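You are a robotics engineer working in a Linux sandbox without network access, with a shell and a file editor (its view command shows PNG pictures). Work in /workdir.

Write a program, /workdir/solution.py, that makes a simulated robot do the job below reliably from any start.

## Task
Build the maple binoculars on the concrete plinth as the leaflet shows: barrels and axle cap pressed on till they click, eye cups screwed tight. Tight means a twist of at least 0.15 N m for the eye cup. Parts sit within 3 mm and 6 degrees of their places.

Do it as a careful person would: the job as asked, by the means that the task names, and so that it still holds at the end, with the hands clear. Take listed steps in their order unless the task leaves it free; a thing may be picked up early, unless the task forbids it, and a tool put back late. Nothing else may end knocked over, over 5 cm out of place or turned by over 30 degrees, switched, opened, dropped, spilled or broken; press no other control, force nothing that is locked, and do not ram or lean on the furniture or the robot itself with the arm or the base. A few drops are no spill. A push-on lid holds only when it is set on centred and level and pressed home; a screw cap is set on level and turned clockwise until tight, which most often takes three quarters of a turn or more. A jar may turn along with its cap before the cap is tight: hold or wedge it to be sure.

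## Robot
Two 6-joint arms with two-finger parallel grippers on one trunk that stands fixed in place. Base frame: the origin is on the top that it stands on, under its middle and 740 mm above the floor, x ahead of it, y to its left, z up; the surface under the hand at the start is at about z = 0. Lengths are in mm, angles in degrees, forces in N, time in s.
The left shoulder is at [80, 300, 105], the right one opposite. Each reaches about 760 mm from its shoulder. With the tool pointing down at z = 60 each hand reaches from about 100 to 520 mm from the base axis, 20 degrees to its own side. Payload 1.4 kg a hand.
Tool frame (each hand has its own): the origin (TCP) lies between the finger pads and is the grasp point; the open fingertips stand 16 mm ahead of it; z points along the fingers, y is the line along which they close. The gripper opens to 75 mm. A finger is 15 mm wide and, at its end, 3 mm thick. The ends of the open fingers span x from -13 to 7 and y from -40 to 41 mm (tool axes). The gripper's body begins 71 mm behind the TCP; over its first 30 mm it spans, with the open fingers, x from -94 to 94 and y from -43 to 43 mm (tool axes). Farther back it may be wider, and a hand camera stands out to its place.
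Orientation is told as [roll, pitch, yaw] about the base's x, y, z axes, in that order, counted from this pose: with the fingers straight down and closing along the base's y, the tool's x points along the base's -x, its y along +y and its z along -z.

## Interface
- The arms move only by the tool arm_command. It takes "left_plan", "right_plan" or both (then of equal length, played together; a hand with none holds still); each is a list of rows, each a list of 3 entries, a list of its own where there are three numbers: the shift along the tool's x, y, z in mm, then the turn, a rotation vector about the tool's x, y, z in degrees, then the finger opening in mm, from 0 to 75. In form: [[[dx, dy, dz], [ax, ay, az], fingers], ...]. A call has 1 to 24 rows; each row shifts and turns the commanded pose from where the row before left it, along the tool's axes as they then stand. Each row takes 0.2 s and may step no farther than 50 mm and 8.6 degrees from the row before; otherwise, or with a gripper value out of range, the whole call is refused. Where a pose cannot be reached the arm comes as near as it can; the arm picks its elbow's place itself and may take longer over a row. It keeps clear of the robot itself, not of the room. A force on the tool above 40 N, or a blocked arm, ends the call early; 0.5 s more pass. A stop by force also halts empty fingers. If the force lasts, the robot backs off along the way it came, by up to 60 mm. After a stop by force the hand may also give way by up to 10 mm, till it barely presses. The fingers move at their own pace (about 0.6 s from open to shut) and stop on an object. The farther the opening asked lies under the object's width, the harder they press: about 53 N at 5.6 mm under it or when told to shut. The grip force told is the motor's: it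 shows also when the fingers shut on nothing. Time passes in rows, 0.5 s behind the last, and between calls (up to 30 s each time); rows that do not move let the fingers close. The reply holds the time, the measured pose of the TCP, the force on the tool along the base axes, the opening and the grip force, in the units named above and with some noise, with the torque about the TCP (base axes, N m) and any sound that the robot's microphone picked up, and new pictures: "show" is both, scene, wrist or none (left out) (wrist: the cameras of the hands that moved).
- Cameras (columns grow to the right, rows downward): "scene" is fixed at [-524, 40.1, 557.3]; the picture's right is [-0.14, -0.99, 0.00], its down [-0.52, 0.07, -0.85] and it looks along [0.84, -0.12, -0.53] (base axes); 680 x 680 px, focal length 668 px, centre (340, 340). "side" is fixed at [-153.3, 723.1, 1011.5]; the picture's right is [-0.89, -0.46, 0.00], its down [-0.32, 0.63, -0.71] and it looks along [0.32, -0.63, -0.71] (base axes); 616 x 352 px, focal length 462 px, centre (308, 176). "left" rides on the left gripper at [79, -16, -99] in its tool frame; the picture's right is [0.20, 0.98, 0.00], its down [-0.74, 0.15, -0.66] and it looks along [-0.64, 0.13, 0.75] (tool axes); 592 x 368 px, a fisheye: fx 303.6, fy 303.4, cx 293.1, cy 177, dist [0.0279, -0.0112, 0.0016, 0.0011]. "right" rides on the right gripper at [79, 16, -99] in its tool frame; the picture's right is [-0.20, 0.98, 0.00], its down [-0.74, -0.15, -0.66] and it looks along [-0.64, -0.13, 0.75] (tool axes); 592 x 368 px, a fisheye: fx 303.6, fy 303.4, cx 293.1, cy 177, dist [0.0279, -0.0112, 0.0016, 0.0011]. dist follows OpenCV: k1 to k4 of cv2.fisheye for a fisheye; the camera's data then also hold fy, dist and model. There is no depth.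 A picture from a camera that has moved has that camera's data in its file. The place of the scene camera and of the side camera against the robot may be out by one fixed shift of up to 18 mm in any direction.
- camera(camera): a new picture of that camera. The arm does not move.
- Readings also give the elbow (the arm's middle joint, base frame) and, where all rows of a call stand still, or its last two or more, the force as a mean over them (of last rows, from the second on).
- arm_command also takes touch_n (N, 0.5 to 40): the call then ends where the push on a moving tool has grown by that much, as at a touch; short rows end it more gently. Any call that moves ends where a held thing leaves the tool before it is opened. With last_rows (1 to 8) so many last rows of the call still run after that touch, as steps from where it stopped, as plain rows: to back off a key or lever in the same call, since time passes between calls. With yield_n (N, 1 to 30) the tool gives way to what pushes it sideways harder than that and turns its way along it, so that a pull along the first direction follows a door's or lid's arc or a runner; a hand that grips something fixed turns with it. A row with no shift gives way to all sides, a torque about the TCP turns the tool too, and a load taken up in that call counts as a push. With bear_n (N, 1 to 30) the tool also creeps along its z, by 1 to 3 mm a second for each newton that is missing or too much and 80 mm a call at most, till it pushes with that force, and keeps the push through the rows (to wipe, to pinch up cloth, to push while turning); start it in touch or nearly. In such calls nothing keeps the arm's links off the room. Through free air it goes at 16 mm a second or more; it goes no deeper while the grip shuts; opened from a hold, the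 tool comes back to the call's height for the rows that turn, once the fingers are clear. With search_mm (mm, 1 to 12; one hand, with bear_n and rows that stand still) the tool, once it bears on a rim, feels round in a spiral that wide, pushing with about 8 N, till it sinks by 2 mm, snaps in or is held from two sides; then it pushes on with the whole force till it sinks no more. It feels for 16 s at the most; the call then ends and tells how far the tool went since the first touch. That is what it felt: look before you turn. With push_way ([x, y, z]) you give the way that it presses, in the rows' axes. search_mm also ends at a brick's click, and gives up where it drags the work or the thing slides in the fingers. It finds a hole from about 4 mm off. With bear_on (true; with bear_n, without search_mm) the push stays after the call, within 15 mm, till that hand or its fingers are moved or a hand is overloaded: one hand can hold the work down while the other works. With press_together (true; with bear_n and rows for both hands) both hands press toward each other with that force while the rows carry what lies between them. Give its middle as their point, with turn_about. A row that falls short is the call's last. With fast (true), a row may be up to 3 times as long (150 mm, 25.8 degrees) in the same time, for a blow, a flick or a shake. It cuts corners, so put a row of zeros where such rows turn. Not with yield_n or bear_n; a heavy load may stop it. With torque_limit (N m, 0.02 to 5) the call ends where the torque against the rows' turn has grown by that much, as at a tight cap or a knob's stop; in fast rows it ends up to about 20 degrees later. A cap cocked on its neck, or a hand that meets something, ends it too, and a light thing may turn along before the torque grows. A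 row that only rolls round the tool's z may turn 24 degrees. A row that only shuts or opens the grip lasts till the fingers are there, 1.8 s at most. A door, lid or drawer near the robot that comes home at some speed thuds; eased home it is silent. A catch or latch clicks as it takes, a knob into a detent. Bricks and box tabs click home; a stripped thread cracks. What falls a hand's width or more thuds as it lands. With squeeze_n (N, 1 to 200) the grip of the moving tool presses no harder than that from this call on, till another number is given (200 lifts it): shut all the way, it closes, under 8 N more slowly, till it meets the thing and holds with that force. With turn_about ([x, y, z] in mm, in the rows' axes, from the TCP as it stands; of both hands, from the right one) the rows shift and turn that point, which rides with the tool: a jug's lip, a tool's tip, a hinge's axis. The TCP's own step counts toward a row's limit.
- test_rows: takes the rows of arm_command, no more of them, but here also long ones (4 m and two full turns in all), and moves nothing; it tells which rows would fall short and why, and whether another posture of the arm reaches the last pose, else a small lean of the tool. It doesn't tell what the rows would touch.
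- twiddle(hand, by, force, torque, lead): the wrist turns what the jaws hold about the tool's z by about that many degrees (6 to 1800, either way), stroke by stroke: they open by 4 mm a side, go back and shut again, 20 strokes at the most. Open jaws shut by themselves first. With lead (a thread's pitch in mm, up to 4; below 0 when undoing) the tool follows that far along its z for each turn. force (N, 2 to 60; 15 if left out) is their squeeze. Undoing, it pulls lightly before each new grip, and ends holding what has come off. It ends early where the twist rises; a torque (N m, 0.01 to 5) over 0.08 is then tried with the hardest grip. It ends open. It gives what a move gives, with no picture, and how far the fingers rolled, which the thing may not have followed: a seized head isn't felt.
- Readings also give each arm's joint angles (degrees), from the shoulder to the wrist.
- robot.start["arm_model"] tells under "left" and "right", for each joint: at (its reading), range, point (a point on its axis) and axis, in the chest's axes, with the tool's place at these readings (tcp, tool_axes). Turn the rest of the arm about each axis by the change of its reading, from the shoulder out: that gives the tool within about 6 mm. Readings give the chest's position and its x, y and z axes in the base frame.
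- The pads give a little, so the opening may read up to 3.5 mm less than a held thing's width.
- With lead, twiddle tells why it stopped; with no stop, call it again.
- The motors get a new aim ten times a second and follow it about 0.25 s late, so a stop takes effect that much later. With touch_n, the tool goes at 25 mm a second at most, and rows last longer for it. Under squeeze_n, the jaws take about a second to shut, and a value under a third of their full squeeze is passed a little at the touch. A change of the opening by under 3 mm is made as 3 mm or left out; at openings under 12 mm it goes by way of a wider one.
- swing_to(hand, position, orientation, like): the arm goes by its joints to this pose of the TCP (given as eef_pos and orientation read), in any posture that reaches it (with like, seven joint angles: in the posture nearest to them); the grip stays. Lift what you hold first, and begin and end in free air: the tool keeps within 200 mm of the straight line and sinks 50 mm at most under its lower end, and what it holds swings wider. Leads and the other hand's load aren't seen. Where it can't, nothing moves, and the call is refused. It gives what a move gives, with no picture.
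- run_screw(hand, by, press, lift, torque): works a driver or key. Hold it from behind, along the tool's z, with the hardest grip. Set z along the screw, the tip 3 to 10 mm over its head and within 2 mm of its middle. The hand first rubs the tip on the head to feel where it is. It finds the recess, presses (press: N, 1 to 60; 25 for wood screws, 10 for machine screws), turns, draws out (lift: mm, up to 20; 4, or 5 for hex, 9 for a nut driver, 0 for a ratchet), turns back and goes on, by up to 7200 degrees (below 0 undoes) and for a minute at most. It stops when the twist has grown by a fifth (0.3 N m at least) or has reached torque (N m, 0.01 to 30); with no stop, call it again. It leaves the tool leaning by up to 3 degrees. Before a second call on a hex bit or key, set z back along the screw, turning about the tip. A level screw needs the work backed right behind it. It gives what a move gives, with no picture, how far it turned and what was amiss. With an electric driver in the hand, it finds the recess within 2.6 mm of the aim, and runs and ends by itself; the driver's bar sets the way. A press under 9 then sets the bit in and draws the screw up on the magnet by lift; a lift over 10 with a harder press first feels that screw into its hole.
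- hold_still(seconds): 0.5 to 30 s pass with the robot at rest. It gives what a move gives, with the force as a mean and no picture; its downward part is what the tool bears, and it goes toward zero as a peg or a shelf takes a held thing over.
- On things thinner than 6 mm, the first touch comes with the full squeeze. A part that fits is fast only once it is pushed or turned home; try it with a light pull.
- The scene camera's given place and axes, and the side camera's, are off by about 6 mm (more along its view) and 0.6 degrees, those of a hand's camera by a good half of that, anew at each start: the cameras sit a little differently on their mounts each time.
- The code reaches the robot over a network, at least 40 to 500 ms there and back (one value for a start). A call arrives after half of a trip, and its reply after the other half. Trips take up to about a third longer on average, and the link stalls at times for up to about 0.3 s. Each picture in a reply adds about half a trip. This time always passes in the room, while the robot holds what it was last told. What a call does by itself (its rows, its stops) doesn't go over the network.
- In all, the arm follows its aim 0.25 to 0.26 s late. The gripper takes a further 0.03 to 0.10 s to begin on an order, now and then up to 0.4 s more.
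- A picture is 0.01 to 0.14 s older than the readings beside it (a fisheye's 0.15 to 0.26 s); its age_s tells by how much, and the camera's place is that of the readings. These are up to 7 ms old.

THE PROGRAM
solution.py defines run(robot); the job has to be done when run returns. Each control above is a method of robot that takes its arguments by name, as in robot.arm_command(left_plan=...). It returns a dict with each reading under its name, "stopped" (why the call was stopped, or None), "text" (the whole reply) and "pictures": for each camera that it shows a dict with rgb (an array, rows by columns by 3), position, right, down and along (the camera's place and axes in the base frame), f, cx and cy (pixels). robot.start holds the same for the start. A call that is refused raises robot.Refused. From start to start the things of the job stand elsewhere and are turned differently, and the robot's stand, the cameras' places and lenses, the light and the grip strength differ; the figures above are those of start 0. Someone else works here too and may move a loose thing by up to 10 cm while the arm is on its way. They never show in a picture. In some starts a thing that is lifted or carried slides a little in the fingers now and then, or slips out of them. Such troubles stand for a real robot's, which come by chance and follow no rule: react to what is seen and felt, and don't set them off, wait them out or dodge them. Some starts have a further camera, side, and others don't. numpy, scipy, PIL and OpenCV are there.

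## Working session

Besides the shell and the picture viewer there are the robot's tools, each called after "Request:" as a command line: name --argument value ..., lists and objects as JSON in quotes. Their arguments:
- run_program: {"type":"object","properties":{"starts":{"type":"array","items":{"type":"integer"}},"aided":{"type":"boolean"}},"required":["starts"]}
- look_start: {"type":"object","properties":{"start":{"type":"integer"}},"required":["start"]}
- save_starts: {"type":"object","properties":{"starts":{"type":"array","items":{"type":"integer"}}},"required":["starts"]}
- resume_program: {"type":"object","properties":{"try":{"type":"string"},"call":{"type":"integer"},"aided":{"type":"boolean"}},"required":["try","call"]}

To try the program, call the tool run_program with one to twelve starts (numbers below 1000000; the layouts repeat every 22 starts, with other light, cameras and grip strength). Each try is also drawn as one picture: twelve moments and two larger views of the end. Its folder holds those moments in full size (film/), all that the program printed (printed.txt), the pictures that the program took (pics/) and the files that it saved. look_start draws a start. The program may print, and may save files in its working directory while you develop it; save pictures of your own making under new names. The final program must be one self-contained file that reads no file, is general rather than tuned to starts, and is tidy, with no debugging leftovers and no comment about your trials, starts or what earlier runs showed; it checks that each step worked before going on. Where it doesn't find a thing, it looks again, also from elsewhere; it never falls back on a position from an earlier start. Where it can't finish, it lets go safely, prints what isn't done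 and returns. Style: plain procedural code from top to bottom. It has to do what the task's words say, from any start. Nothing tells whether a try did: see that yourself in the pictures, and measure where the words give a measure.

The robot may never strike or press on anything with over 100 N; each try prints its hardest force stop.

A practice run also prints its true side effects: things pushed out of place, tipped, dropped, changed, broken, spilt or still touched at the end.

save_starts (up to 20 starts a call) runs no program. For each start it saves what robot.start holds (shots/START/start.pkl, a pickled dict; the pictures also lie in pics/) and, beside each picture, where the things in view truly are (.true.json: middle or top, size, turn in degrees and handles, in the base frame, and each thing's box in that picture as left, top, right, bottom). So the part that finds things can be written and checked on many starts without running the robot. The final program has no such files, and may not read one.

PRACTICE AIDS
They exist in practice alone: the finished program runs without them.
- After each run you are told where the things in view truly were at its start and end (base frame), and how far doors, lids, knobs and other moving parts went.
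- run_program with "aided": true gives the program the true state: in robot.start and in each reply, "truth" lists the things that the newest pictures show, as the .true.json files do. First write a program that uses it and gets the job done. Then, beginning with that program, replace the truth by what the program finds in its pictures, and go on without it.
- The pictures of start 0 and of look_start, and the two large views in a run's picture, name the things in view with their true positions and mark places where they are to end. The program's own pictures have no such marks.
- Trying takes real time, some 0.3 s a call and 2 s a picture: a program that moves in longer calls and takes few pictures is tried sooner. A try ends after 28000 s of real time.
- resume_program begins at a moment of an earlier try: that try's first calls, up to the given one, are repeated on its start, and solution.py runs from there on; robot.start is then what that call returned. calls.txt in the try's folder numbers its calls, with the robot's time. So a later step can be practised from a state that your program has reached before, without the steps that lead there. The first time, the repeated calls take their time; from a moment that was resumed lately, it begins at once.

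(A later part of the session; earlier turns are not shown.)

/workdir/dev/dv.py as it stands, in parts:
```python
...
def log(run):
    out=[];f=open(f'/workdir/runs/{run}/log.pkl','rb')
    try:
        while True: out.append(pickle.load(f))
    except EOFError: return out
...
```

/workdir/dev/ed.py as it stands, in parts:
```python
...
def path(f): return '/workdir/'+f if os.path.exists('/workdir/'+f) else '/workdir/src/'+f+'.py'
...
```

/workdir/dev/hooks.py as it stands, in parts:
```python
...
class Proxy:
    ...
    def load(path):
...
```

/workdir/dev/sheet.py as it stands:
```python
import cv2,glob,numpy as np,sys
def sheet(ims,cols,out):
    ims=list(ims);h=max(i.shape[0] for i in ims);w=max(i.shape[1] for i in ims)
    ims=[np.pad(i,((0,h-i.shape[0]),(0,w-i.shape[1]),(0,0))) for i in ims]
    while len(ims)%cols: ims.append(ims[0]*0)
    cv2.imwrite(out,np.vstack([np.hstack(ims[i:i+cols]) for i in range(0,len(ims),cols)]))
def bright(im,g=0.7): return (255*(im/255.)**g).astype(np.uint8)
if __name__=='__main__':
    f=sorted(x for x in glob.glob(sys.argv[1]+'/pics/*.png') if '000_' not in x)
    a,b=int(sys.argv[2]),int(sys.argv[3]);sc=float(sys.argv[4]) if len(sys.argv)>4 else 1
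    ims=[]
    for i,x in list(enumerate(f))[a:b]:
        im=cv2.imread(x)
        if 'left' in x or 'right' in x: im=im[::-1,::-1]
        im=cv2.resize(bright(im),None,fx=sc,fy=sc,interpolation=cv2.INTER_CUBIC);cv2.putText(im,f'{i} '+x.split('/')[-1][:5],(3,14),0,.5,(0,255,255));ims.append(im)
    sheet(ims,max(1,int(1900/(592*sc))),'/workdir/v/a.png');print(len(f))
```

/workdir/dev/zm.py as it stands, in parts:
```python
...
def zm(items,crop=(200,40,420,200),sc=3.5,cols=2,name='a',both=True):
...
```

```bash
cd /workdir; grep -n -B8 -A8 "force on the tool passed" runs/033_start33/log.txt runs/033_start35/log.txt -h | grep -v "look r\|settle" | cut -c1-420; cat > /tmp/p1.py <<'E'
import sys;sys.path.insert(0,'/workdir/dev')
from dv import *
import glob
for run in sorted(glob.glob('/workdir/runs/033_*')):
    run=run.split('/')[-1];L=log(run)
    for i,(n,name,kw,r) in enumerate(L):
        if r.get('heard') or 'force' in str(r['stopped']):
            a='left' if 'left_plan' in kw else 'right'
            print(run,n,r.get('heard'),str(r['stopped'])[:30],[x[3][a+'_force'][2] for x in L[i-4:i+1] if a+'_force' in x[3]],'r %.0f'%np.hypot(r[a+'_eef_pos'][0]-60,abs(r[a+'_eef_pos'][1]-(300 if a=='left' else -300))))
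E
python3 /tmp/p1.py
```

```text
235-[314]    line_up -> PECK want [-0.21 -0.21] got [7.05 0.09] yaw 0.00 0.00
236-[315]    dip -> al/ac [12.83  1.65] over-top 5.2 over-seat 12.5 tilt [-0.55  0.93] yaw 0.0 F [-3.3, -2.3, 2.5] w 14.6 
237:   !! #320 stopped in row 4 (right hand): the force on the tool passed its limit at 40 N (the readings are from after the stop); the commanded pose is now the measured one stops so far: 1, the hardest at 40 N | stopped in row 4 (right hand): the force on the tool passed its limit at 40 N (the readings are from after the stop); the commanded pose is now the measured one
238-   !! #321  stops so far: 1, the hardest at 40 N
239-   !! #322  stops so far: 1, the hardest at 40 N
240-[322]    press_home -> al/ac [-17.5   -4.51] over-top -4.3 over-seat 3.0 tilt [5.82 2.07] yaw 0.0 F [-0.7, 0.0, -0.7] w 14.6 
241-   !! #323  stops so far: 1, the hardest at 40 N
242-[323]    dip -> al/ac [-15.68  -4.27] over-top -0.1 over-seat 7.2 tilt [4.75 2.04] yaw 0.0 F [-0.8, -0.4, -1.8] w 14.6 
244-   !! #325  stops so far: 1, the hardest at 40 N
245-   !! #326  stops so far: 1, the hardest at 40 N
--
222-[284]    dip -> al/ac [-2.72 -0.27] over-top -6.3 over-seat 1.0 tilt [1.71 0.13] yaw 0.0 F [1.1, 0.4, -0.9] w 14.6 
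223-[290]    press_home -> al/ac [-3.36 -0.18] over-top -7.1 over-seat 0.2 tilt [1.95 0.19] yaw 0.0 F [0.2, -1.6, 0.2] w 14.6 
224-[291]    dip -> al/ac [-0.75 -1.2 ] over-top 4.0 over-seat 11.3 tilt [-0.33 -0.38] yaw 0.0 F [2.3, 1.3, 0.4] w 14.6 
228-[294]    line_up -> PECK want [-0.52  0.52] got [-0.51  0.45] yaw 0.00 0.00
229-[295]    dip -> al/ac [-0.48  1.2 ] over-top 1.9 over-seat 9.2 tilt [ 0.04 -0.43] yaw 0.0 F [-3.7, -2.6, 0.4] w 14.6 
230:   !! #300 stopped in row 4 (right hand): the force on the tool passed its limit at 40 N (the readings are from after the stop); the commanded pose is now the measured one stops so far: 1, the hardest at 40 N | stopped in row 4 (right hand): the force on the tool passed its limit at 40 N (the readings are from after the stop); the commanded pose is now the measured one
231-   !! #301  stops so far: 1, the hardest at 40 N
232-   !! #302  stops so far: 1, the hardest at 40 N
233-[302]    press_home -> al/ac [-21.23  -0.55] over-top -3.9 over-seat 3.4 tilt [ 4.06 -0.12] yaw 0.0 F [-1.5, -1.5, -0.6] w 14.6 
234-   !! #303  stops so far: 1, the hardest at 40 N
235-[303]    dip -> al/ac [-20.98  -0.61] over-top 0.4 over-seat 7.7 tilt [ 3.21 -0.34] yaw 0.0 F [1.0, 1.1, 0.0] w 14.6 
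237-   !! #305  stops so far: 1, the hardest at 40 N
238-   !! #306  stops so far: 1, the hardest at 40 N
033_start25 255 snap None [-1.1, -0.9, 8.3, 17.1, 19.4] r 327
033_start25 283 snap None [0.8, 0.3, 10.0, 15.9, 18.5] r 298
033_start25 534 snap None [1.3, -1.9, 7.7, 15.9] r 311
033_start29 240 snap None [0.6, 0.3, 9.4, 15.5] r 295
033_start29 273 snap None [-0.5, -1.1, 8.0, 18.3] r 397
033_start29 635 snap None [2.4, 1.9, -1.6, 2.5, 13.0] r 565
033_start30 207 snap None [0.7, -0.9, 8.4, 14.9, 19.8] r 324
033_start30 242 snap None [0.7, 1.4, 9.9, 15.5, 19.2] r 263
033_start31 297 snap None [4.3, 2.6, 11.8, 17.6] r 331
033_start31 1128 snap None [13.9, 19.1, 23.6, 28.6, 35.1] r 280
033_start31 1428 snap None [-1.0, 0.4, -0.5, 10.2] r 304
033_start32 245 snap None [1.1, 0.3, 8.0, 15.1, 19.4] r 289
033_start32 278 snap None [1.6, -0.1, 8.8, 15.0, 19.3] r 253
033_start32 487 snap None [0.4, -1.0, 7.7, 15.0] r 269
033_start33 320 None stopped in row 4 (right hand): [8.6, 14.6, 18.4, 22.7, 6.9] r 279
033_start33 606 snap None [-1.5, -2.1, -2.5, 1.9] r 290
033_start35 226 snap None [1.6, -0.1, 8.7, 15.1, 16.9] r 251
033_start35 262 snap None [16.0, 20.1, 23.6, 26.8, 0.3] r 293
033_start35 300 None stopped in row 4 (right hand): [8.8, 16.2, 19.8, 24.3, 6.3] r 274
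033_start37 245 snap None [-0.1, -1.0, 9.6, 12.9, 18.8] r 282
033_start37 287 snap None [0.2, 0.1, 8.7, 15.0, 17.1] r 285
033_start37 759 snap None [1.5, -1.2, 0.4, 10.1] r 462
033_start39 234 snap None [0.0, -0.4, 9.6, 14.5, 18.1] r 307
033_start39 269 snap None [0.4, 0.5, 9.4, 16.0, 21.3] r 358
033_start39 500 snap None [-1.0, -2.5, 6.8, 16.3] r 333
```

```bash
cd /workdir; grep -v "stops so far" runs/033_start35/log.txt | awk -F'[][]' '$2>=228 && $2<=296' | cut -c1-200; echo; grep -v "stops so far" runs/033_start33/log.txt | awk -F'[][]' '$2>=255 && $2<=322' | cut -c1-200
```

```text
    10 barrel [265.21 155.22  30.98] slant 101.3 yaw 166 
    1 bridge [251.93 -30.05  -0.2 ] slant 0.3 yaw 54 
[230]    look r 18  pli0:98 len7:97 hoo9:66 bar10:83
[230]   find_on_guides -> 0.83 [-0.19  0.32  0.11  0.  ]
[230] carry_out -> PLACED barrel [-0.19  0.32  0.11  0.  ] slant 0.2
[230] carry_out === 5 barrel cpu 17 real 459
[230]  pick right barrel4 at [ 457. -345.] slant 0 w 16 cost 2.7 tilt 17 q [ -7.  22.  90.  53.  -6. -22.] -> [ 324. -176.   48.] slant 0 q [ 25.  -3. 108.  58.   2.   6.]
[232]   look r 18  
[234]   look r 18  bar4:86
[239]   settle 4 steps [ 0.    0.09 -2.16 -0.1   0.28  0.09] -> [-0.15  0.28  1.22 -0.09 -0.12 -0.13] 1.4
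[241]   look r 18  bar4:88 rin13:98
[242]  pick -> width 14.9 in hand off plan [-0.12 -1.02 -0.46  0.3  -0.22 -0.24]
[242]  put_on barrel
[244]   look r 18 HELD 84% step [ 0.95  0.33 -0.43 -0.45  2.    0.17] SLID pli0:100 bar4:84 len7:78 bar10:89
[246]   look r 18 HELD 77% step [ 0.05  0.06 -0.06 -0.06  0.02  0.04] pli0:100 bar4:77 hoo9:58 bar10:91
[248]   settle 1 steps [ 1.58  0.22  1.02  0.11 -0.31 -0.03] -> [ 0.45  0.92 -0.49  0.02  0.08 -0.16] 0.7
[248]   engage barrel
[249]     look r 18 HELD 79% step [ 0.07 -0.04  0.04  0.16  0.01 -0.03] pli0:100 bar4:80 hoo9:67 bar10:91
[251]     settle 2 steps [ 1.39  1.73 -1.72  0.32 -0.54 -0.05] -> [ 0.79  0.39  1.95  0.24 -1.12  0.61] 1.9
[252]     look r 18 HELD 79% step [ 0.04 -0.03  0.13  0.09  0.01 -0.01] pli0:100 bar4:79 hoo9:77 bar10:91
[254]     settle 2 steps [ 1.41  0.71  2.03  0.35 -1.14  0.48] -> [-0.51 -0.07 -0.64  0.03 -0.38  0.38] 1.3
[255]     look r 18 HELD 79% step [ 0.    0.03  0.08  0.02 -0.02  0.02] pli0:100 bar4:79 hoo9:56 bar10:92
[255]    line_up -> PECK want [-0.1  -0.03] got [0.18 0.13] yaw 0.00 0.00
[256]    dip -> al/ac [-0.18  0.1 ] over-top 0.2 over-seat 7.5 tilt [ 0.4  -0.07] yaw 0.0 F [-3.0, -0.4, 0.3] w 14.6 
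[262]    press_home -> al/ac [0.94 1.87] over-top -7.9 over-seat -0.6 tilt [1.18 0.19] yaw 0.0 F [-1.5, -2.0, 0.3] w 14.6 
[263]    dip -> al/ac [2.43 1.69] over-top -3.3 over-seat 4.0 tilt [0.22 0.03] yaw 0.0 F [2.9, 1.7, 0.6] w 14.6 
[264]     look r 18 HELD 87% step [ 2.51  0.09 -2.23 -0.    0.97 -0.  ] SLID pli0:100 bar4:87 hoo9:60 bar10:92
[266]     settle 2 steps [ 0.66 -0.45  5.61  0.66 -1.74  0.67] -> [ 0.23 -0.03  0.52  0.41 -0.79  0.1 ] 0.6
[267]     look r 18 HELD 84% step [ 0.79  0.09 -0.5  -0.23  2.12  0.08] SLID pli0:100 bar4:85 bar10:92
[268]     settle 1 steps [ 0.58 -0.04 -0.18  0.81 -2.71  0.1 ] -> [ 0.03 -0.03 -0.25  0.84 -2.6  -0.1 ] 0.8
[269]     look r 18 HELD 85% step [ 0.09  0.03 -0.04 -0.05  0.08  0.02] pli0:100 bar4:85 bar10:91
[269]    line_up -> PECK want [-0.68 -0.05] got [-0.77 -0.24] yaw 0.00 0.00
[270]    dip -> al/ac [-0.72 -0.61] over-top 2.4 over-seat 9.7 tilt [2.31 0.15] yaw 0.0 F [-4.3, -1.2, 1.1] w 14.6 
[276]    press_home -> al/ac [-5.23  0.07] over-top -7.6 over-seat -0.3 tilt [4.08 0.55] yaw 0.0 F [0.9, 0.1, 2.7] w 14.6 
[277]    dip -> al/ac [-4.66 -0.21] over-top -4.7 over-seat 2.6 tilt [3.47 0.37] yaw 0.0 F [1.4, 0.7, -0.9] w 14.6 
[278]     look r 18 HELD 80% step [-2.64  0.14  0.28 -0.08 -2.35  0.05] SLID pli0:100 bar4:80 bar10:93
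[280]     settle 2 steps [ 1.59  0.61  8.16  0.42 -1.68 -0.18] -> [ 0.46  0.06  1.14 -0.38 -0.39  0.4 ] 1.0
[281]     look r 18 HELD 83% step [-0.23 -0.02  0.14  0.02 -0.09 -0.  ] pli0:100 bar4:84 bar10:93
[282]     settle 1 steps [ 0.62 -0.52  0.98 -0.41 -0.4   0.31] -> [ 0.29  0.21  0.48 -0.22 -0.23 -0.37] 0.9
[283]     look r 18 HELD 79% step [-0.24 -0.02  0.23 -0.01 -0.09  0.01] pli0:100 bar4:80 bar10:93
[283]    line_up -> PECK want [-1.12  0.27] got [-1.4   0.17] yaw 0.00 0.00
[284]    dip -> al/ac [-2.72 -0.27] over-top -6.3 over-seat 1.0 tilt [1.71 0.13] yaw 0.0 F [1.1, 0.4, -0.9] w 14.6 
[290]    press_home -> al/ac [-3.36 -0.18] over-top -7.1 over-seat 0.2 tilt [1.95 0.19] yaw 0.0 F [0.2, -1.6, 0.2] w 14.6 
[291]    dip -> al/ac [-0.75 -1.2 ] over-top 4.0 over-seat 11.3 tilt [-0.33 -0.38] yaw 0.0 F [2.3, 1.3, 0.4] w 14.6 
[292]     look r 18 HELD 82% step [-0.28  0.02  0.24 -0.05 -0.14  0.03] pli0:100 bar4:82 bar10:92
[293]     settle 1 steps [ 0.75  0.64 -0.53 -0.26 -0.32 -0.34] -> [-0.07  0.01 -0.22 -0.37 -0.25 -0.15] 0.2
[294]     look r 18 HELD 83% step [-0.3   0.    0.39 -0.06 -0.1   0.04] pli0:100 bar4:83 bar10:93
[294]    line_up -> PECK want [-0.52  0.52] got [-0.51  0.45] yaw 0.00 0.00
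[295]    dip -> al/ac [-0.48  1.2 ] over-top 1.9 over-seat 9.2 tilt [ 0.04 -0.43] yaw 0.0 F [-3.7, -2.6, 0.4] w 14.6 

    7 prism housing [290.96 263.38  -0.01] slant 0.0 yaw -127 
[256]   look r 18  bar6:90
[257]  pick -> width 14.6 in hand off plan [-0.28  1.38  0.61 -0.17 -0.25 -0.04]
[257]  put_on barrel
[260]   look r 18 HELD 78% step [ 0.37  0.05 -0.25 -0.1   1.69  0.04] SLID pli0:94 hoo1:68 len2:97 hoo4:69 bar6:78 len8:75
[262]   look r 18 HELD 85% step [ 0.05  0.01 -0.17 -0.02 -0.04  0.01] pli0:92 hoo1:69 len2:96 hoo4:55 bar6:85
[263]   settle 0 steps [ 0.05 -1.24  0.28 -0.08 -0.18  0.12] -> [ 0.05 -1.24  0.28 -0.08 -0.18  0.12] 0.9
[263]   engage barrel
[264]     look r 18 HELD 84% step [ 0.06 -0.02 -0.17  0.05  0.02 -0.01] pli0:93 hoo1:70 len2:98 hoo4:57 bar6:84
[266]     settle 2 steps [ 0.03 -1.15 -1.52  0.2  -0.76  0.11] -> [-0.12 -0.13  0.74  0.76 -1.01 -0.83] 1.1
[267]     look r 18 HELD 80% step [ 0.07 -0.03 -0.06  0.04  0.03 -0.  ] pli0:95 hoo1:71 len2:98 hoo4:59 bar6:81
[269]     settle 2 steps [ 0.75  0.16  0.87  0.67 -1.12 -0.7 ] -> [ 0.89 -0.25  0.83  0.7  -1.08 -1.28] 2.6
[270]     look r 18 HELD 82% step [ 0.08  0.   -0.15 -0.    0.04  0.01] pli0:90 hoo1:75 len2:99 hoo4:63 bar6:83
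[272]     settle 2 steps [ 0.7   0.43  0.83  0.85 -0.98 -1.12] -> [-0.25 -0.08  0.74  0.75 -0.81 -1.07] 1.3
[273]     look r 18 HELD 83% step [ 0.06 -0.02 -0.07  0.04  0.04 -0.  ] pli0:92 hoo1:67 len2:99 hoo4:53 bar6:83
[275]     settle 2 steps [-0.43  0.26  0.46  0.67 -0.76 -1.17] -> [-0.19 -0.43  0.44  0.84 -0.66 -2.  ] 1.8
[276]     look r 18 HELD 83% step [ 0.03 -0.01 -0.1  -0.   -0.03  0.01] pli0:93 hoo1:74 len2:97 hoo4:63 bar6:83
[278]     settle 2 steps [-0.82  0.58  0.4   0.89 -0.62 -1.67] -> [-1.27  0.54  0.33  0.43 -0.77  0.12] 4.5
[279]     look r 18 HELD 79% step [ 0.06 -0.02 -0.14  0.04  0.   -0.01] pli0:89 hoo1:76 len2:97 hoo4:56 bar6:79
[280]     settle 1 steps [-0.03 -0.73  0.39  0.36 -0.88 -0.27] -> [ 0.09 -0.1  -0.48  0.45 -0.7  -0.74] 0.7
[281]     look r 18 HELD 85% step [ 0.01  0.01  0.02 -0.03  0.01  0.02] pli0:95 hoo1:70 len2:97 bar6:86
[281]    line_up -> PECK want [0.08 0.  ] got [0.45 0.17] yaw 0.00 0.00
[282]    dip -> al/ac [0.41 1.  ] over-top -0.6 over-seat 6.7 tilt [0.96 0.16] yaw 0.0 F [-4.6, -2.2, -2.2] w 14.6 
[283]    dip -> al/ac [0.61 0.81] over-top -0.5 over-seat 6.8 tilt [1.27 0.18] yaw 0.0 F [-2.6, -0.7, -0.6] w 14.6 
[289]    press_home -> al/ac [10.93  2.1 ] over-top -5.2 over-seat 2.1 tilt [ 0.5  -0.22] yaw 0.0 F [-1.6, 1.0, 2.3] w 14.6 
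[290]    dip -> al/ac [12.3   3.78] over-top 1.6 over-seat 8.9 tilt [-0.85 -0.36] yaw 0.0 F [0.3, 0.2, -0.5] w 14.6 
[291]     look r 18 HELD 46% step [-0.29 -1.4  -2.88  1.28 -0.16 -0.43] SLID pli0:92 hoo1:72 len2:96 bar6:46
[293]     settle 2 steps [-10.59  -5.16  -1.8    0.85   1.03  -0.83] -> [-7.08 -2.46 -1.15  1.21  0.31 -0.77] 23.3
[294]     look r 18 HELD 48% step [ 1.11  0.08 -0.17 -0.11  1.    0.05] pli0:94 hoo1:71 len2:97 bar6:48
[296]     settle 2 steps [-6.32 -3.14 -1.23  1.17  0.21 -0.84] -> [-5.95 -2.56 -1.16  1.21  0.11 -0.77] 20.0
[297]     look r 18 HELD 46% step [ 1.62  0.16 -0.16 -0.23  1.52  0.09] pli0:95 hoo1:70 len2:97 bar6:47
[299]     settle 2 steps [-6.42 -3.11 -1.28  1.15  0.23 -0.84] -> [-6.12 -3.74 -1.28  1.12  0.21 -0.85] 22.2
[300]     look r 18 HELD 49% step [ 2.25  0.26 -0.38 -0.27  2.06  0.11] pli0:92 hoo1:71 len2:100 bar6:50
[302]     settle 2 steps [-6.43 -3.24 -1.37  1.19  0.24 -0.8 ] -> [-6.7  -3.93 -1.89  1.14  0.34 -0.89] 23.7
[303]     look r 18 HELD 47% step [ 1.8   0.15 -0.26 -0.18  1.69  0.08] pli0:89 hoo1:70 len2:97 bar6:48
[305]     settle 2 steps [-6.39 -3.29 -1.47  1.2   0.25 -0.79] -> [-6.47 -3.03 -1.47  1.12  0.2  -0.42] 22.0
[306]     look r 18 HELD 47% step [ 1.33  0.07 -0.15 -0.12  1.24  0.05] pli0:93 hoo1:70 len2:97 bar6:48
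[308]     settle 2 steps [-6.31 -3.57 -1.54  1.09  0.19 -0.52] -> [-6.27 -3.67 -1.53  1.09  0.19 -0.54] 22.3
[309]     look r 18 HELD 47% step [ 1.44  0.08 -0.1  -0.16  1.37  0.07] pli0:94 hoo1:69 len2:97 bar6:48
[311]     settle 2 steps [-6.32 -3.43 -1.7   1.1   0.17 -0.57] -> [-6.19 -2.55 -1.62  1.29  0.17 -1.09] 20.4
[312]     look r 18 HELD 47% step [ 1.74  0.03 -0.04 -0.11  1.7   0.06] pli0:94 hoo1:74 len2:97 bar6:47
[314]     settle 2 steps [-6.57 -2.97 -1.79  1.2   0.25 -1.  ] -> [-7.05 -3.13 -2.32  1.06  0.28 -0.57] 23.3
[314]    line_up -> PECK want [-0.21 -0.21] got [7.05 0.09] yaw 0.00 0.00
[315]    dip -> al/ac [12.83  1.65] over-top 5.2 over-seat 12.5 tilt [-0.55  0.93] yaw 0.0 F [-3.3, -2.3, 2.5] w 14.6 
[322]    press_home -> al/ac [-17.5   -4.51] over-top -4.3 over-seat 3.0 tilt [5.82 2.07] yaw 0.0 F [-0.7, 0.0, -0.7] w 14.6 
```

```bash
cd /workdir; for r in runs/033_* runs/028_start1 runs/028_start21 runs/028_start9 runs/030_start1; do grep -v "stops so far\|look\|settle\|heard" $r/log.txt | awk -v r=${r#runs/} '/engage (barrel|axle)/{on=1;printf "\n%s %s:",r,$3;n=0} /engage ->/{on=0} on&&/PECK/{n++} on&&n<3&&/PECK/{match($0,/got \[[^]]*\]/);printf " | %s",substr($0,RSTART,RLENGTH)} on&&n<3&&/dip ->/{match($0,/over-top [-0-9.]*/);printf " d%s",substr($0,RSTART+8,RLENGTH-8)} on&&n<3&&/press_home/{match($0,/al.ac \[[^]]*\] over-top [-0-9.]* over-seat [-0-9.]*/);printf " P %s %s",substr($0,RSTART+6,RLENGTH-6),$NF}'; done | cut -c1-260
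```

```text
033_start25 barrel: | got [-0.28  0.03] d -0.8 d -0.9 P [-0.37  0.11] over-top -7.7 over-seat -0.4 True
033_start25 barrel: | got [ 0.17 -0.  ] d -1.8 d -1.3 P [ 0.19 -0.42] over-top -7.2 over-seat 0.1 True
033_start25 axle: | got [-0.46 -0.08] d -4.1 P [0.35 0.17] over-top -7.5 over-seat 0.7 True
033_start29 barrel: | got [-0.14  0.13] d -0.4 d -0.5 P [0.15 0.19] over-top -7.0 over-seat 0.3 True
033_start29 barrel: | got [-0.04  0.09] d -1.0 d -0.4 P [ 0.93 -0.15] over-top -6.7 over-seat 0.6 True
033_start29 axle: | got [-2.52  0.04] d -1.8 d -1.7 P [-2.1   0.89] over-top -1.9 over-seat 5.2 14.3 d 4.0 | got [-0.15  0.21] d -2.4 d -2.3 P [0.52 0.74] over-top -10.0 over-seat -2.9 True
033_start30 barrel: | got [-0.06  0.01] d -0.6 d -1.1 P [-0.66  1.06] over-top -7.8 over-seat -0.5 True
033_start30 barrel: | got [-0.26  0.08] d -1.4 d -2.3 P [-2.22  0.34] over-top -8.1 over-seat -0.8 True
033_start31 barrel: | got [-0.    0.11] d -2.1 d -2.3 P [-0.29 -0.53] over-top -6.5 over-seat 0.8 True
033_start31 barrel: | got [0.34 1.9 ] d -1.4 d -1.8 P [3.49 1.  ] over-top -2.2 over-seat 5.1 14.6 d 0.5 | got [0.44 1.55] d -2.9 d -3.0 P [0.34 1.37] over-top -3.3 over-seat 4.0 14.6 d 0.2
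033_start31 barrel: | got [ 0.32 -0.03] d -1.7 d -2.4 P [-0.17  0.11] over-top -5.4 over-seat 1.9 14.6 d -3.6 | got [-3.11  2.19] d -4.5 P [-3.86  1.98] over-top -5.3 over-seat 2.0 14.6 d -1.9
033_start31 axle: | got [-0.2  -0.14] d -6.9 P [1.7  0.08] over-top -7.9 over-seat 0.2 True
033_start32 barrel: | got [-0.02  0.2 ] d -1.5 d -1.9 P [-0.36 -0.32] over-top -8.1 over-seat -0.8 True
033_start32 barrel: | got [-0.06 -0.07] d -0.6 d -1.4 P [-0.67 -1.31] over-top -7.6 over-seat -0.3 True
033_start32 axle: | got [-0.16 -0.03] d -3.7 P [0.21 1.07] over-top -7.7 over-seat 0.8 True
033_start33 barrel: | got [0.45 0.17] d -0.6 d -0.5 P [10.93  2.1 ] over-top -5.2 over-seat 2.1 14.6 d 1.6 | got [7.05 0.09] d 5.2 P [-17.5   -4.51] over-top -4.3 over-seat 3.0 14.6 d -0.1
033_start35 barrel: | got [-0.23  0.04] d -1.3 d -1.7 P [-1.    0.19] over-top -7.2 over-seat 0.1 True
033_start35 barrel: | got [0.18 0.13] d 0.2 P [0.94 1.87] over-top -7.9 over-seat -0.6 14.6 d -3.3 | got [-0.77 -0.24] d 2.4 P [-5.23  0.07] over-top -7.6 over-seat -0.3 14.6 d -4.7
033_start37 barrel: | got [-0.19 -0.12] d -1.2 d -2.0 P [-0.74  0.33] over-top -7.4 over-seat -0.1 True
033_start37 barrel: | got [0.06 0.02] d -1.6 d -1.9 P [-1.3  -0.56] over-top -6.8 over-seat 0.5 True
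033_start37 axle: | got [0.26 0.05] d -2.9 d -5.2 P [1.36 0.82] over-top -7.2 over-seat 0.2 True
033_start39 barrel: | got [ 0.05 -0.29] d -1.3 d -0.7 P [-1.65 -1.03] over-top -7.0 over-seat 0.3 True
033_start39 barrel: | got [-0.18 -0.13] d -0.3 d -0.9 P [ 0.64 -0.48] over-top -6.9 over-seat 0.4 True
033_start39 axle: | got [-0.15 -0.01] d -4.2 P [ 0.66 -0.34] over-top -8.2 over-seat -0.4 True
028_start1 barrel: | got [-0.08  0.27] d -0.3 d -0.3 P [-1.85 -0.1 ] over-top -7.4 over-seat -0.1 True
028_start1 barrel: | got [-0.3   0.07] d -0.7 d -1.4 P [-1.39 -0.74] over-top -7.5 over-seat -0.2 True
028_start21 barrel: | got [0.37 0.11] d -1.9 d -1.5 P [-0.14 -0.4 ] over-top -7.0 over-seat 0.3 True
028_start21 barrel: | got [0.29 0.01] d -0.2 d 0.1 P [-2.88 -0.21] over-top -8.7 over-seat -1.4 True
028_start9 barrel: | got [ 0.31 -0.01] d -1.1 d -1.7 P [ 0.47 -0.33] over-top -7.1 over-seat 0.2 True
028_start9 barrel: | got [-0.16  0.19] d -1.5 d -1.3 P [-0.07 -0.02] over-top -7.0 over-seat 0.3 True
030_start1 axle: | got [0.11 0.03] d -2.6 d -5.4 P [1.35 0.54] over-top -7.5 over-seat 0.7 True
```

```bash
cd /workdir; cat dev/zm.py dev/dv.py | head -70; cat > /tmp/q.py <<'E'
import sys;sys.path.insert(0,'/workdir/dev')
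from dv import *
def rows(run,a,b,arm='right'):
    for n,name,kw,r in log(run):
        if a<=n<=b and name!='camera': print(n,name[:5],len(kw.get(arm+'_plan',[])),r[arm+'_eef_pos'],r[arm+'_orientation'],'F',r[arm+'_force'],'T',r[arm+'_wrist_torque'],'q',np.delete(r[arm+'_joint angles'],2),r[arm+'_gripper_width'],r.get('heard') or '',str(r['stopped'] or '')[:50],[k for k in r if 'reach' in k or 'lean' in k] or '')
def tr(run,n,*names):
    t=pickle.load(open('/workdir/runs/%s/ov/%04d.pkl'%(run,n),'rb'))['truth']
    print(n,[(x['name'],x['centre'],x['yaw'],x['tilt']) for x in t if any(k in x['name'] for k in names)])
E
python3 -c "
exec(open('/tmp/q.py').read())
rows('033_start33',280,290)
for n in (281,291,294): tr('033_start33',n,'hood','barrel')
rows('033_start35',254,263)
for n in (255,264): tr('033_start35',n,'hood','barrel')
from zm import zm
zm([('033_start33',281),('033_start33',291)],(130,40,470,368),1.8,2,True)
"
```

```text
import sys;sys.path.insert(0,'/workdir/dev')
from dv import *
def raw(run,n): return cv2.imdecode(pickle.load(open(f'/workdir/runs/{run}/ov/{n:04d}.pkl','rb'))['png'],1)[...,::-1]
def zm(items,crop=(200,40,420,200),sc=3.5,cols=2,name='a',both=True):
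    ims=[]
    for run,n in items:
        run=glob.glob('/workdir/runs/'+run+'*')[0].split('/')[-1]
        im=bright(np.ascontiguousarray(raw(run,n)))[::-1,::-1]
        im=cv2.resize(np.ascontiguousarray(im[crop[1]:crop[3],crop[0]:crop[2]]),None,fx=sc,fy=sc,interpolation=cv2.INTER_CUBIC);cv2.putText(im,f'{run} {n}',(3,14),0,.5,(0,255,255));ims.append(im)
        if both:
            o=cv2.imread(f'/workdir/runs/{run}/ov/{n:04d}.jpg');c=[int(v*1.5) for v in crop];ims.append(cv2.resize(o[c[1]:c[3],c[0]:c[2]],im.shape[1::-1],interpolation=cv2.INTER_CUBIC))
    sheet(ims,cols,f'/workdir/v/{name}.png')
import sys,pickle,time,json,glob;sys.path.insert(0,'/workdir/dev')
import numpy as np,cv2
from sheet import sheet,bright
np.set_printoptions(precision=2,suppress=True,linewidth=200)
def overlay(S,view,rgb,sc=1.5,crop=None,parts=None):
    im=cv2.resize(bright(rgb[...,::-1]),None,fx=sc,fy=sc,interpolation=cv2.INTER_CUBIC)
    for p in (parts or S.job.parts):
        if p.holder not in (None,view.arm) or not S.in_picture(view,p): continue
        A=S.seen_pose(view,p);P,_=S.visible_edges(view,p,A)
        for u in (S.project(view,S.apply(A,P))+.5)*sc-.5:
            im[min(int(u[1]+.5),im.shape[0]-1),min(int(u[0]+.5),im.shape[1]-1)]=(0,255,255) if p.number in view.seen else (255,0,255)
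    for c in cv2.findContours(view.hand,cv2.RETR_LIST,cv2.CHAIN_APPROX_SIMPLE)[0]: cv2.polylines(im,[(c*sc).astype(np.int32)],True,(255,128,0))
    if crop: im=im[int(crop[1]*sc):int(crop[3]*sc),int(crop[0]*sc):int(crop[2]*sc)]
    return np.ascontiguousarray(im[::-1,::-1])
PAL=np.array([(60,140,60),(150,150,150),(200,230,230),(110,190,240),(30,60,130),(0,0,255),(255,80,0),(0,220,255),(160,120,60),(0,0,0)],np.uint8)
def cmap(view): return np.ascontiguousarray(PAL[view.colours][::-1,::-1])
def things(s):
    th={}
    for f in sorted(glob.glob(f'/workdir/shots/{s%22}/pics/*.true.json')):
        for t in json.load(open(f))['things']: th[(t['name'],tuple(t['centre']))]=t
    return list(th.values())
def log(run):
    out=[];f=open(f'/workdir/runs/{run}/log.pkl','rb')
    try:
        while True: out.append(pickle.load(f))
    except EOFError: return out
def recs(f):
    out=[];f=open(f,'rb')
    try:
        while True: out.append(pickle.load(f))
    except EOFError: return out
def show(run,nums,cols=2,crop=None,sc=1,name='a'):
    ims=[]
    for n in nums:
        im=cv2.imread(f'/workdir/runs/{run}/ov/{n:04d}.jpg')
        if crop: im=im[crop[1]:crop[3],crop[0]:crop[2]].copy();cv2.putText(im,str(n),(3,14),0,.5,(0,255,255))
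        ims.append(cv2.resize(im,None,fx=sc,fy=sc,interpolation=cv2.INTER_CUBIC))
    sheet(ims,cols,f'/workdir/v/{name}.png')
280 arm_c 3 [321.9, -173.8, 136.3] [1.1, -22.3, 30.4] F [0.8, 0.4, 0.0] T [0.03, 0.03, 0.0] q [ 24.7  -6.8 108.7  56.   86.8  -5.2] 14.6   
282 arm_c 6 [322.4, -173.0, 132.6] [1.2, -21.5, 30.4] F [-4.6, -2.2, -2.2] T [-0.02, 0.13, 0.03] q [ 24.8  -5.9 108.6  56.1  86.7  -5.3] 14.6   
283 arm_c 6 [322.6, -172.6, 132.5] [1.3, -21.1, 30.4] F [-2.6, -0.7, -0.6] T [-0.09, 0.09, -0.01] q [ 24.8  -5.5 108.2  56.4  86.7  -5.3] 14.6   
284 arm_c 4 [322.1, -172.4, 130.8] [1.4, -20.9, 30.4] F [-4.4, -1.9, 9.5] T [-0.07, 0.28, -0.01] q [ 24.8  -5.3 108.4  56.3  86.6  -5.3] 14.6   
285 arm_c 4 [323.7, -171.9, 129.1] [1.5, -20.9, 30.4] F [-1.1, -0.2, 15.5] T [-0.18, 0.42, -0.04] q [ 24.7  -5.  108.4  55.9  86.5  -5.3] 14.6   
286 arm_c 4 [327.0, -168.7, 125.0] [1.7, -21.0, 30.5] F [-0.3, 0.7, 18.6] T [-0.14, 0.5, 0.0] q [ 24.9  -4.1 108.5  54.8  86.3  -5.3] 14.6   
287 arm_c 4 [326.3, -169.6, 120.6] [1.9, -20.2, 30.4] F [1.6, 1.7, 21.1] T [-0.14, 0.45, -0.07] q [ 24.7  -3.6 109.   54.7  86.2  -5.3] 14.6   
288 arm_c 4 [325.8, -168.7, 119.3] [1.9, -20.0, 30.5] F [2.6, 1.2, 25.9] T [-0.08, 0.45, 0.02] q [ 24.9  -3.4 109.1  54.6  86.2  -5.2] 14.6   
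289 arm_c 4 [331.0, -168.1, 128.2] [1.6, -22.0, 30.4] F [-1.6, 1.0, 2.3] T [-0.04, 0.12, -0.09] q [ 24.7  -4.2 108.2  54.3  86.3  -5.3] 14.6   
290 arm_c 6 [330.3, -167.9, 135.5] [1.4, -23.4, 30.5] F [0.3, 0.2, -0.5] T [-0.01, 0.03, -0.01] q [ 24.8  -5.5 108.   54.4  86.3  -5.2] 14.6   
281 [('lens hood', [401.0, -252.0, 39.0], -166.0, 0), ('lens hood', [325.0, -181.0, 39.0], -37.0, 0), ('maple barrel', [222.0, 26.0, 38.0], 19.0, 0), ('maple barrel', [326.0, -180.0, 95.0], -96.0, 2)]
291 [('lens hood', [401.0, -252.0, 39.0], -166.0, 0), ('lens hood', [325.0, -181.0, 39.0], -36.0, 0), ('maple barrel', [222.0, 26.0, 38.0], 19.0, 0), ('maple barrel', [331.0, -177.0, 95.0], -95.0, 7)]
294 [('lens hood', [401.0, -252.0, 39.0], -166.0, 0), ('lens hood', [324.0, -181.0, 39.0], -36.0, 1), ('maple barrel', [222.0, 26.0, 38.0], 19.0, 0), ('maple barrel', [327.0, -179.0, 95.0], -95.0, 8)]
254 arm_c 3 [319.4, -170.0, 129.8] [1.6, -19.7, 16.8] F [-1.9, -0.3, -1.3] T [-0.03, -0.03, -0.02] q [ 26.2  -4.8 107.9  57.1  91.6   8.8] 14.6   
256 arm_c 6 [319.7, -169.7, 126.6] [1.4, -19.0, 16.8] F [-3.0, -0.4, 0.3] T [-0.07, 0.04, -0.02] q [ 26.2  -4.1 107.9  57.2  91.6   8.8] 14.6   
257 arm_c 4 [319.2, -169.8, 125.3] [1.4, -18.8, 16.9] F [-4.0, -0.6, 8.7] T [-0.07, 0.15, -0.02] q [ 26.3  -4.  108.   57.2  91.6   8.8] 14.6   
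258 arm_c 4 [318.7, -170.2, 124.7] [1.4, -18.6, 16.9] F [0.4, -0.3, 16.0] T [-0.17, 0.28, -0.02] q [ 26.2  -3.9 108.1  57.2  91.6   8.8] 14.9   
259 arm_c 4 [318.8, -169.8, 120.9] [1.3, -17.8, 17.0] F [-0.1, -0.4, 20.1] T [-0.18, 0.2, 0.0] q [ 26.3  -3.2 108.2  57.2  91.6   8.9] 14.9   
260 arm_c 4 [318.9, -170.0, 118.0] [1.2, -17.5, 16.9] F [1.8, 1.5, 23.6] T [-0.19, 0.24, -0.06] q [ 26.2  -2.9 108.5  56.9  91.6   8.8] 14.9   
261 arm_c 4 [318.8, -169.4, 112.3] [1.0, -16.7, 17.1] F [1.6, 1.6, 26.8] T [0.14, -0.57, -0.02] q [ 26.4  -2.  108.9  56.5  91.7   8.9] 14.9   
262 arm_c 4 [321.6, -167.6, 118.9] [1.2, -18.3, 17.0] F [-1.5, -2.0, 0.3] T [0.04, -0.1, 0.02] q [ 26.5  -2.8 108.4  56.2  91.7   9. ] 14.6 snap  
263 arm_c 6 [321.5, -167.9, 123.0] [1.4, -19.1, 16.9] F [2.9, 1.7, 0.6] T [0.04, 0.0, 0.0] q [ 26.5  -3.7 108.3  56.2  91.8   9. ] 14.6   
255 [('lens hood', [322.0, -171.0, 39.0], 128.0, 0), ('lens hood', [314.0, -274.0, 39.0], -108.0, 0), ('maple barrel', [314.0, -274.0, 86.0], -101.0, 0), ('maple barrel', [323.0, -170.0, 96.0], -42.0, 2)]
264 [('lens hood', [323.0, -170.0, 42.0], 128.0, 1), ('lens hood', [314.0, -274.0, 39.0], -108.0, 0), ('maple barrel', [314.0, -274.0, 86.0], -101.0, 0), ('maple barrel', [323.0, -170.0, 90.0], -40.0, 2)]
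```

View /workdir/v/a.png

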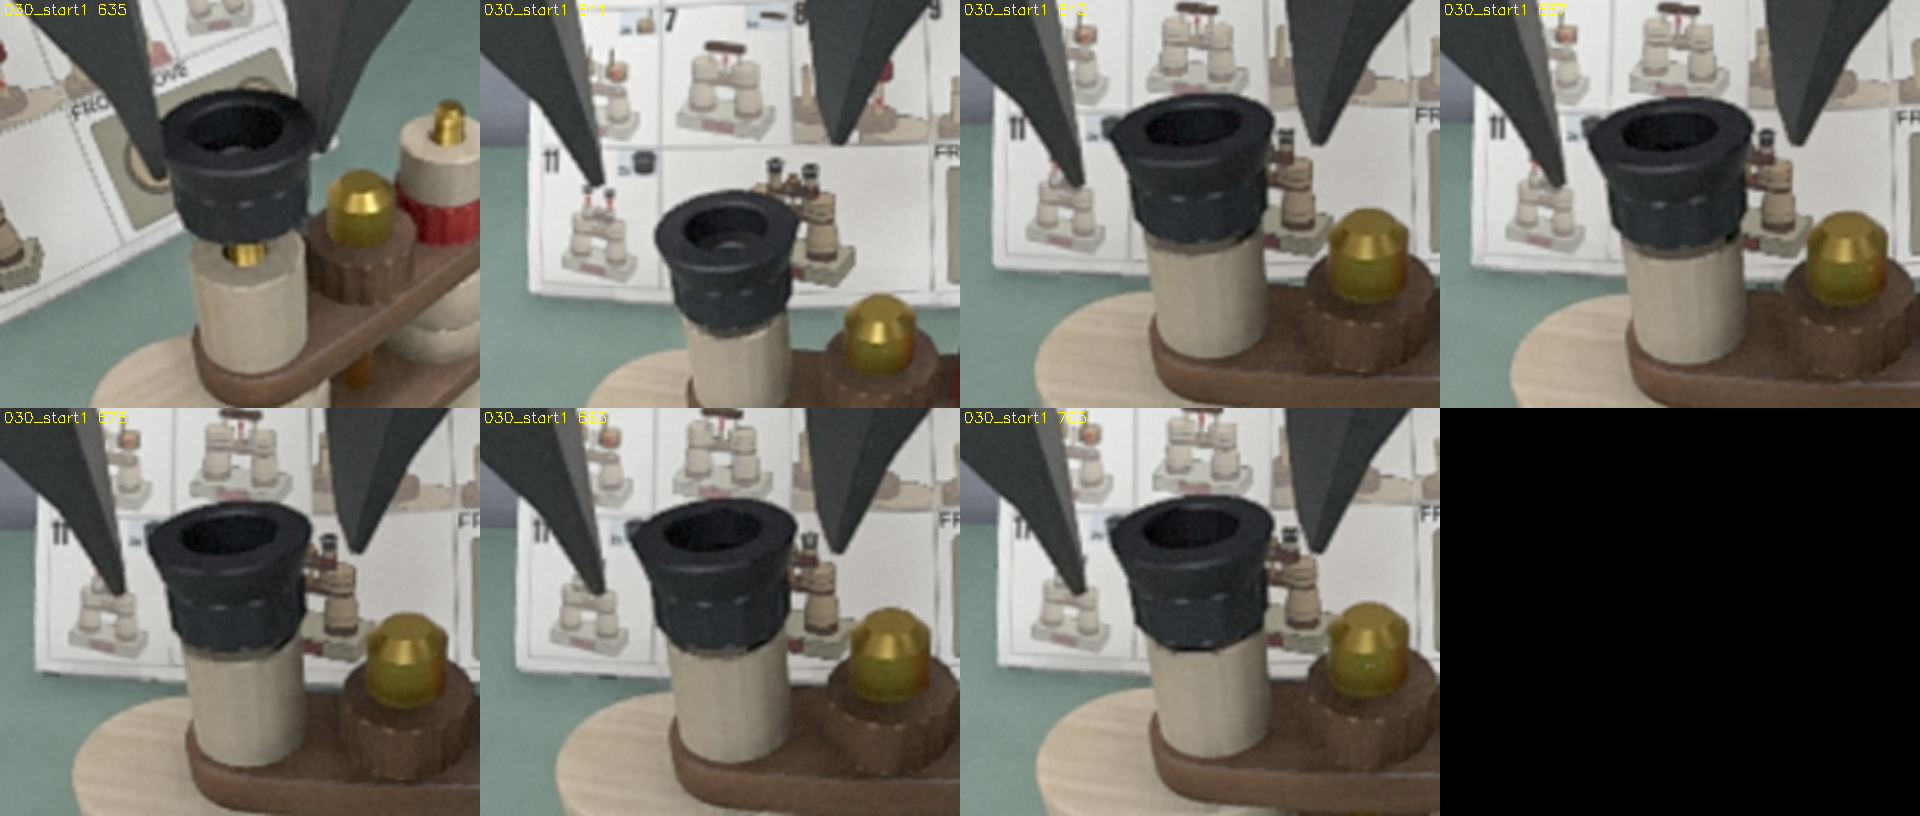

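```bash
cd /workdir; ls; wc -l src/*; cat build.py; ls dev runs | head -150
```

```text
build.py
dev
kin0.py
mp.py
pics
runs
shots
solution.py
src
start0
t.py
tl.py
v
   241 src/1_base.py
   153 src/2_arm.py
   415 src/3_see.py
   134 src/4_find.py
   319 src/5_move.py
   239 src/6_survey.py
   274 src/7_hand.py
   409 src/8_build.py
   144 src/9_run.py
  2328 total
#!/usr/bin/env python3
# usage: build.py [devtail.py]  -> solution.py (and dev/sol.py without the tail)
import glob,sys
src=''.join(open(f).read() for f in sorted(glob.glob('/workdir/src/[0-9]*.py')))
open('/workdir/dev/sol.py','w').write(src)
if len(sys.argv)>1:
    if sys.argv[1]=='final': open('/workdir/solution.py','w').write(src)
    else: open('/workdir/solution.py','w').write(src+''.join('\n\n'+open(f).read() for f in sys.argv[1:]))
print(len(src.split('\n')),'lines')
dev:
__pycache__
aims.py
ba.py
ba0.pkl
ba1.pkl
ba2.py
ba3.py
ba4.pkl
ba4.py
ba5.py
cu.py
dims0.5.pkl
dims1.pkl
dims_chamfer.pkl
dims_fillet.pkl
dv.py
ed.py
em.py
em2.py
em3.py
fit0.py
gr.py
gr2.py
gr3.py
hooks.py
jt.py
k.py
lagdata.py
ov.py
plot.py
replay.py
resume.txt
sheet.py
sol.py
t1.py
t2.py
t3.py
t4.py
t5.py
t_body.py
t_collect.py
t_survey.py
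zm.py
zoom.py

runs:
003_start0
004_start0
005_start0
006_start0
006_start4
007_start0
007_start3
007_start4
007_start9
008_start18
008_start9
009_start9
010_start9
011_start9
012_start9
013_start9
014_start9
015_start0
015_start18
015_start4
015_start9
016_start9
017_start9
018_start9
019_start9
020_start9
021_start3
021_start9
022_start3
023_start1
023_start3
023_start5
023_start9
024_start3
025_start1
025_start3
025_start5
025_start9
026_start1
027_start11
027_start14
027_start5
028_start1
028_start14
028_start18
028_start21
028_start8
028_start9
029_start1
030_start1
031_start1
032_start1
033_start22
033_start25
033_start29
033_start30
033_start31
033_start32
033_start33
033_start35
033_start36
033_start37
033_start38
033_start39
```

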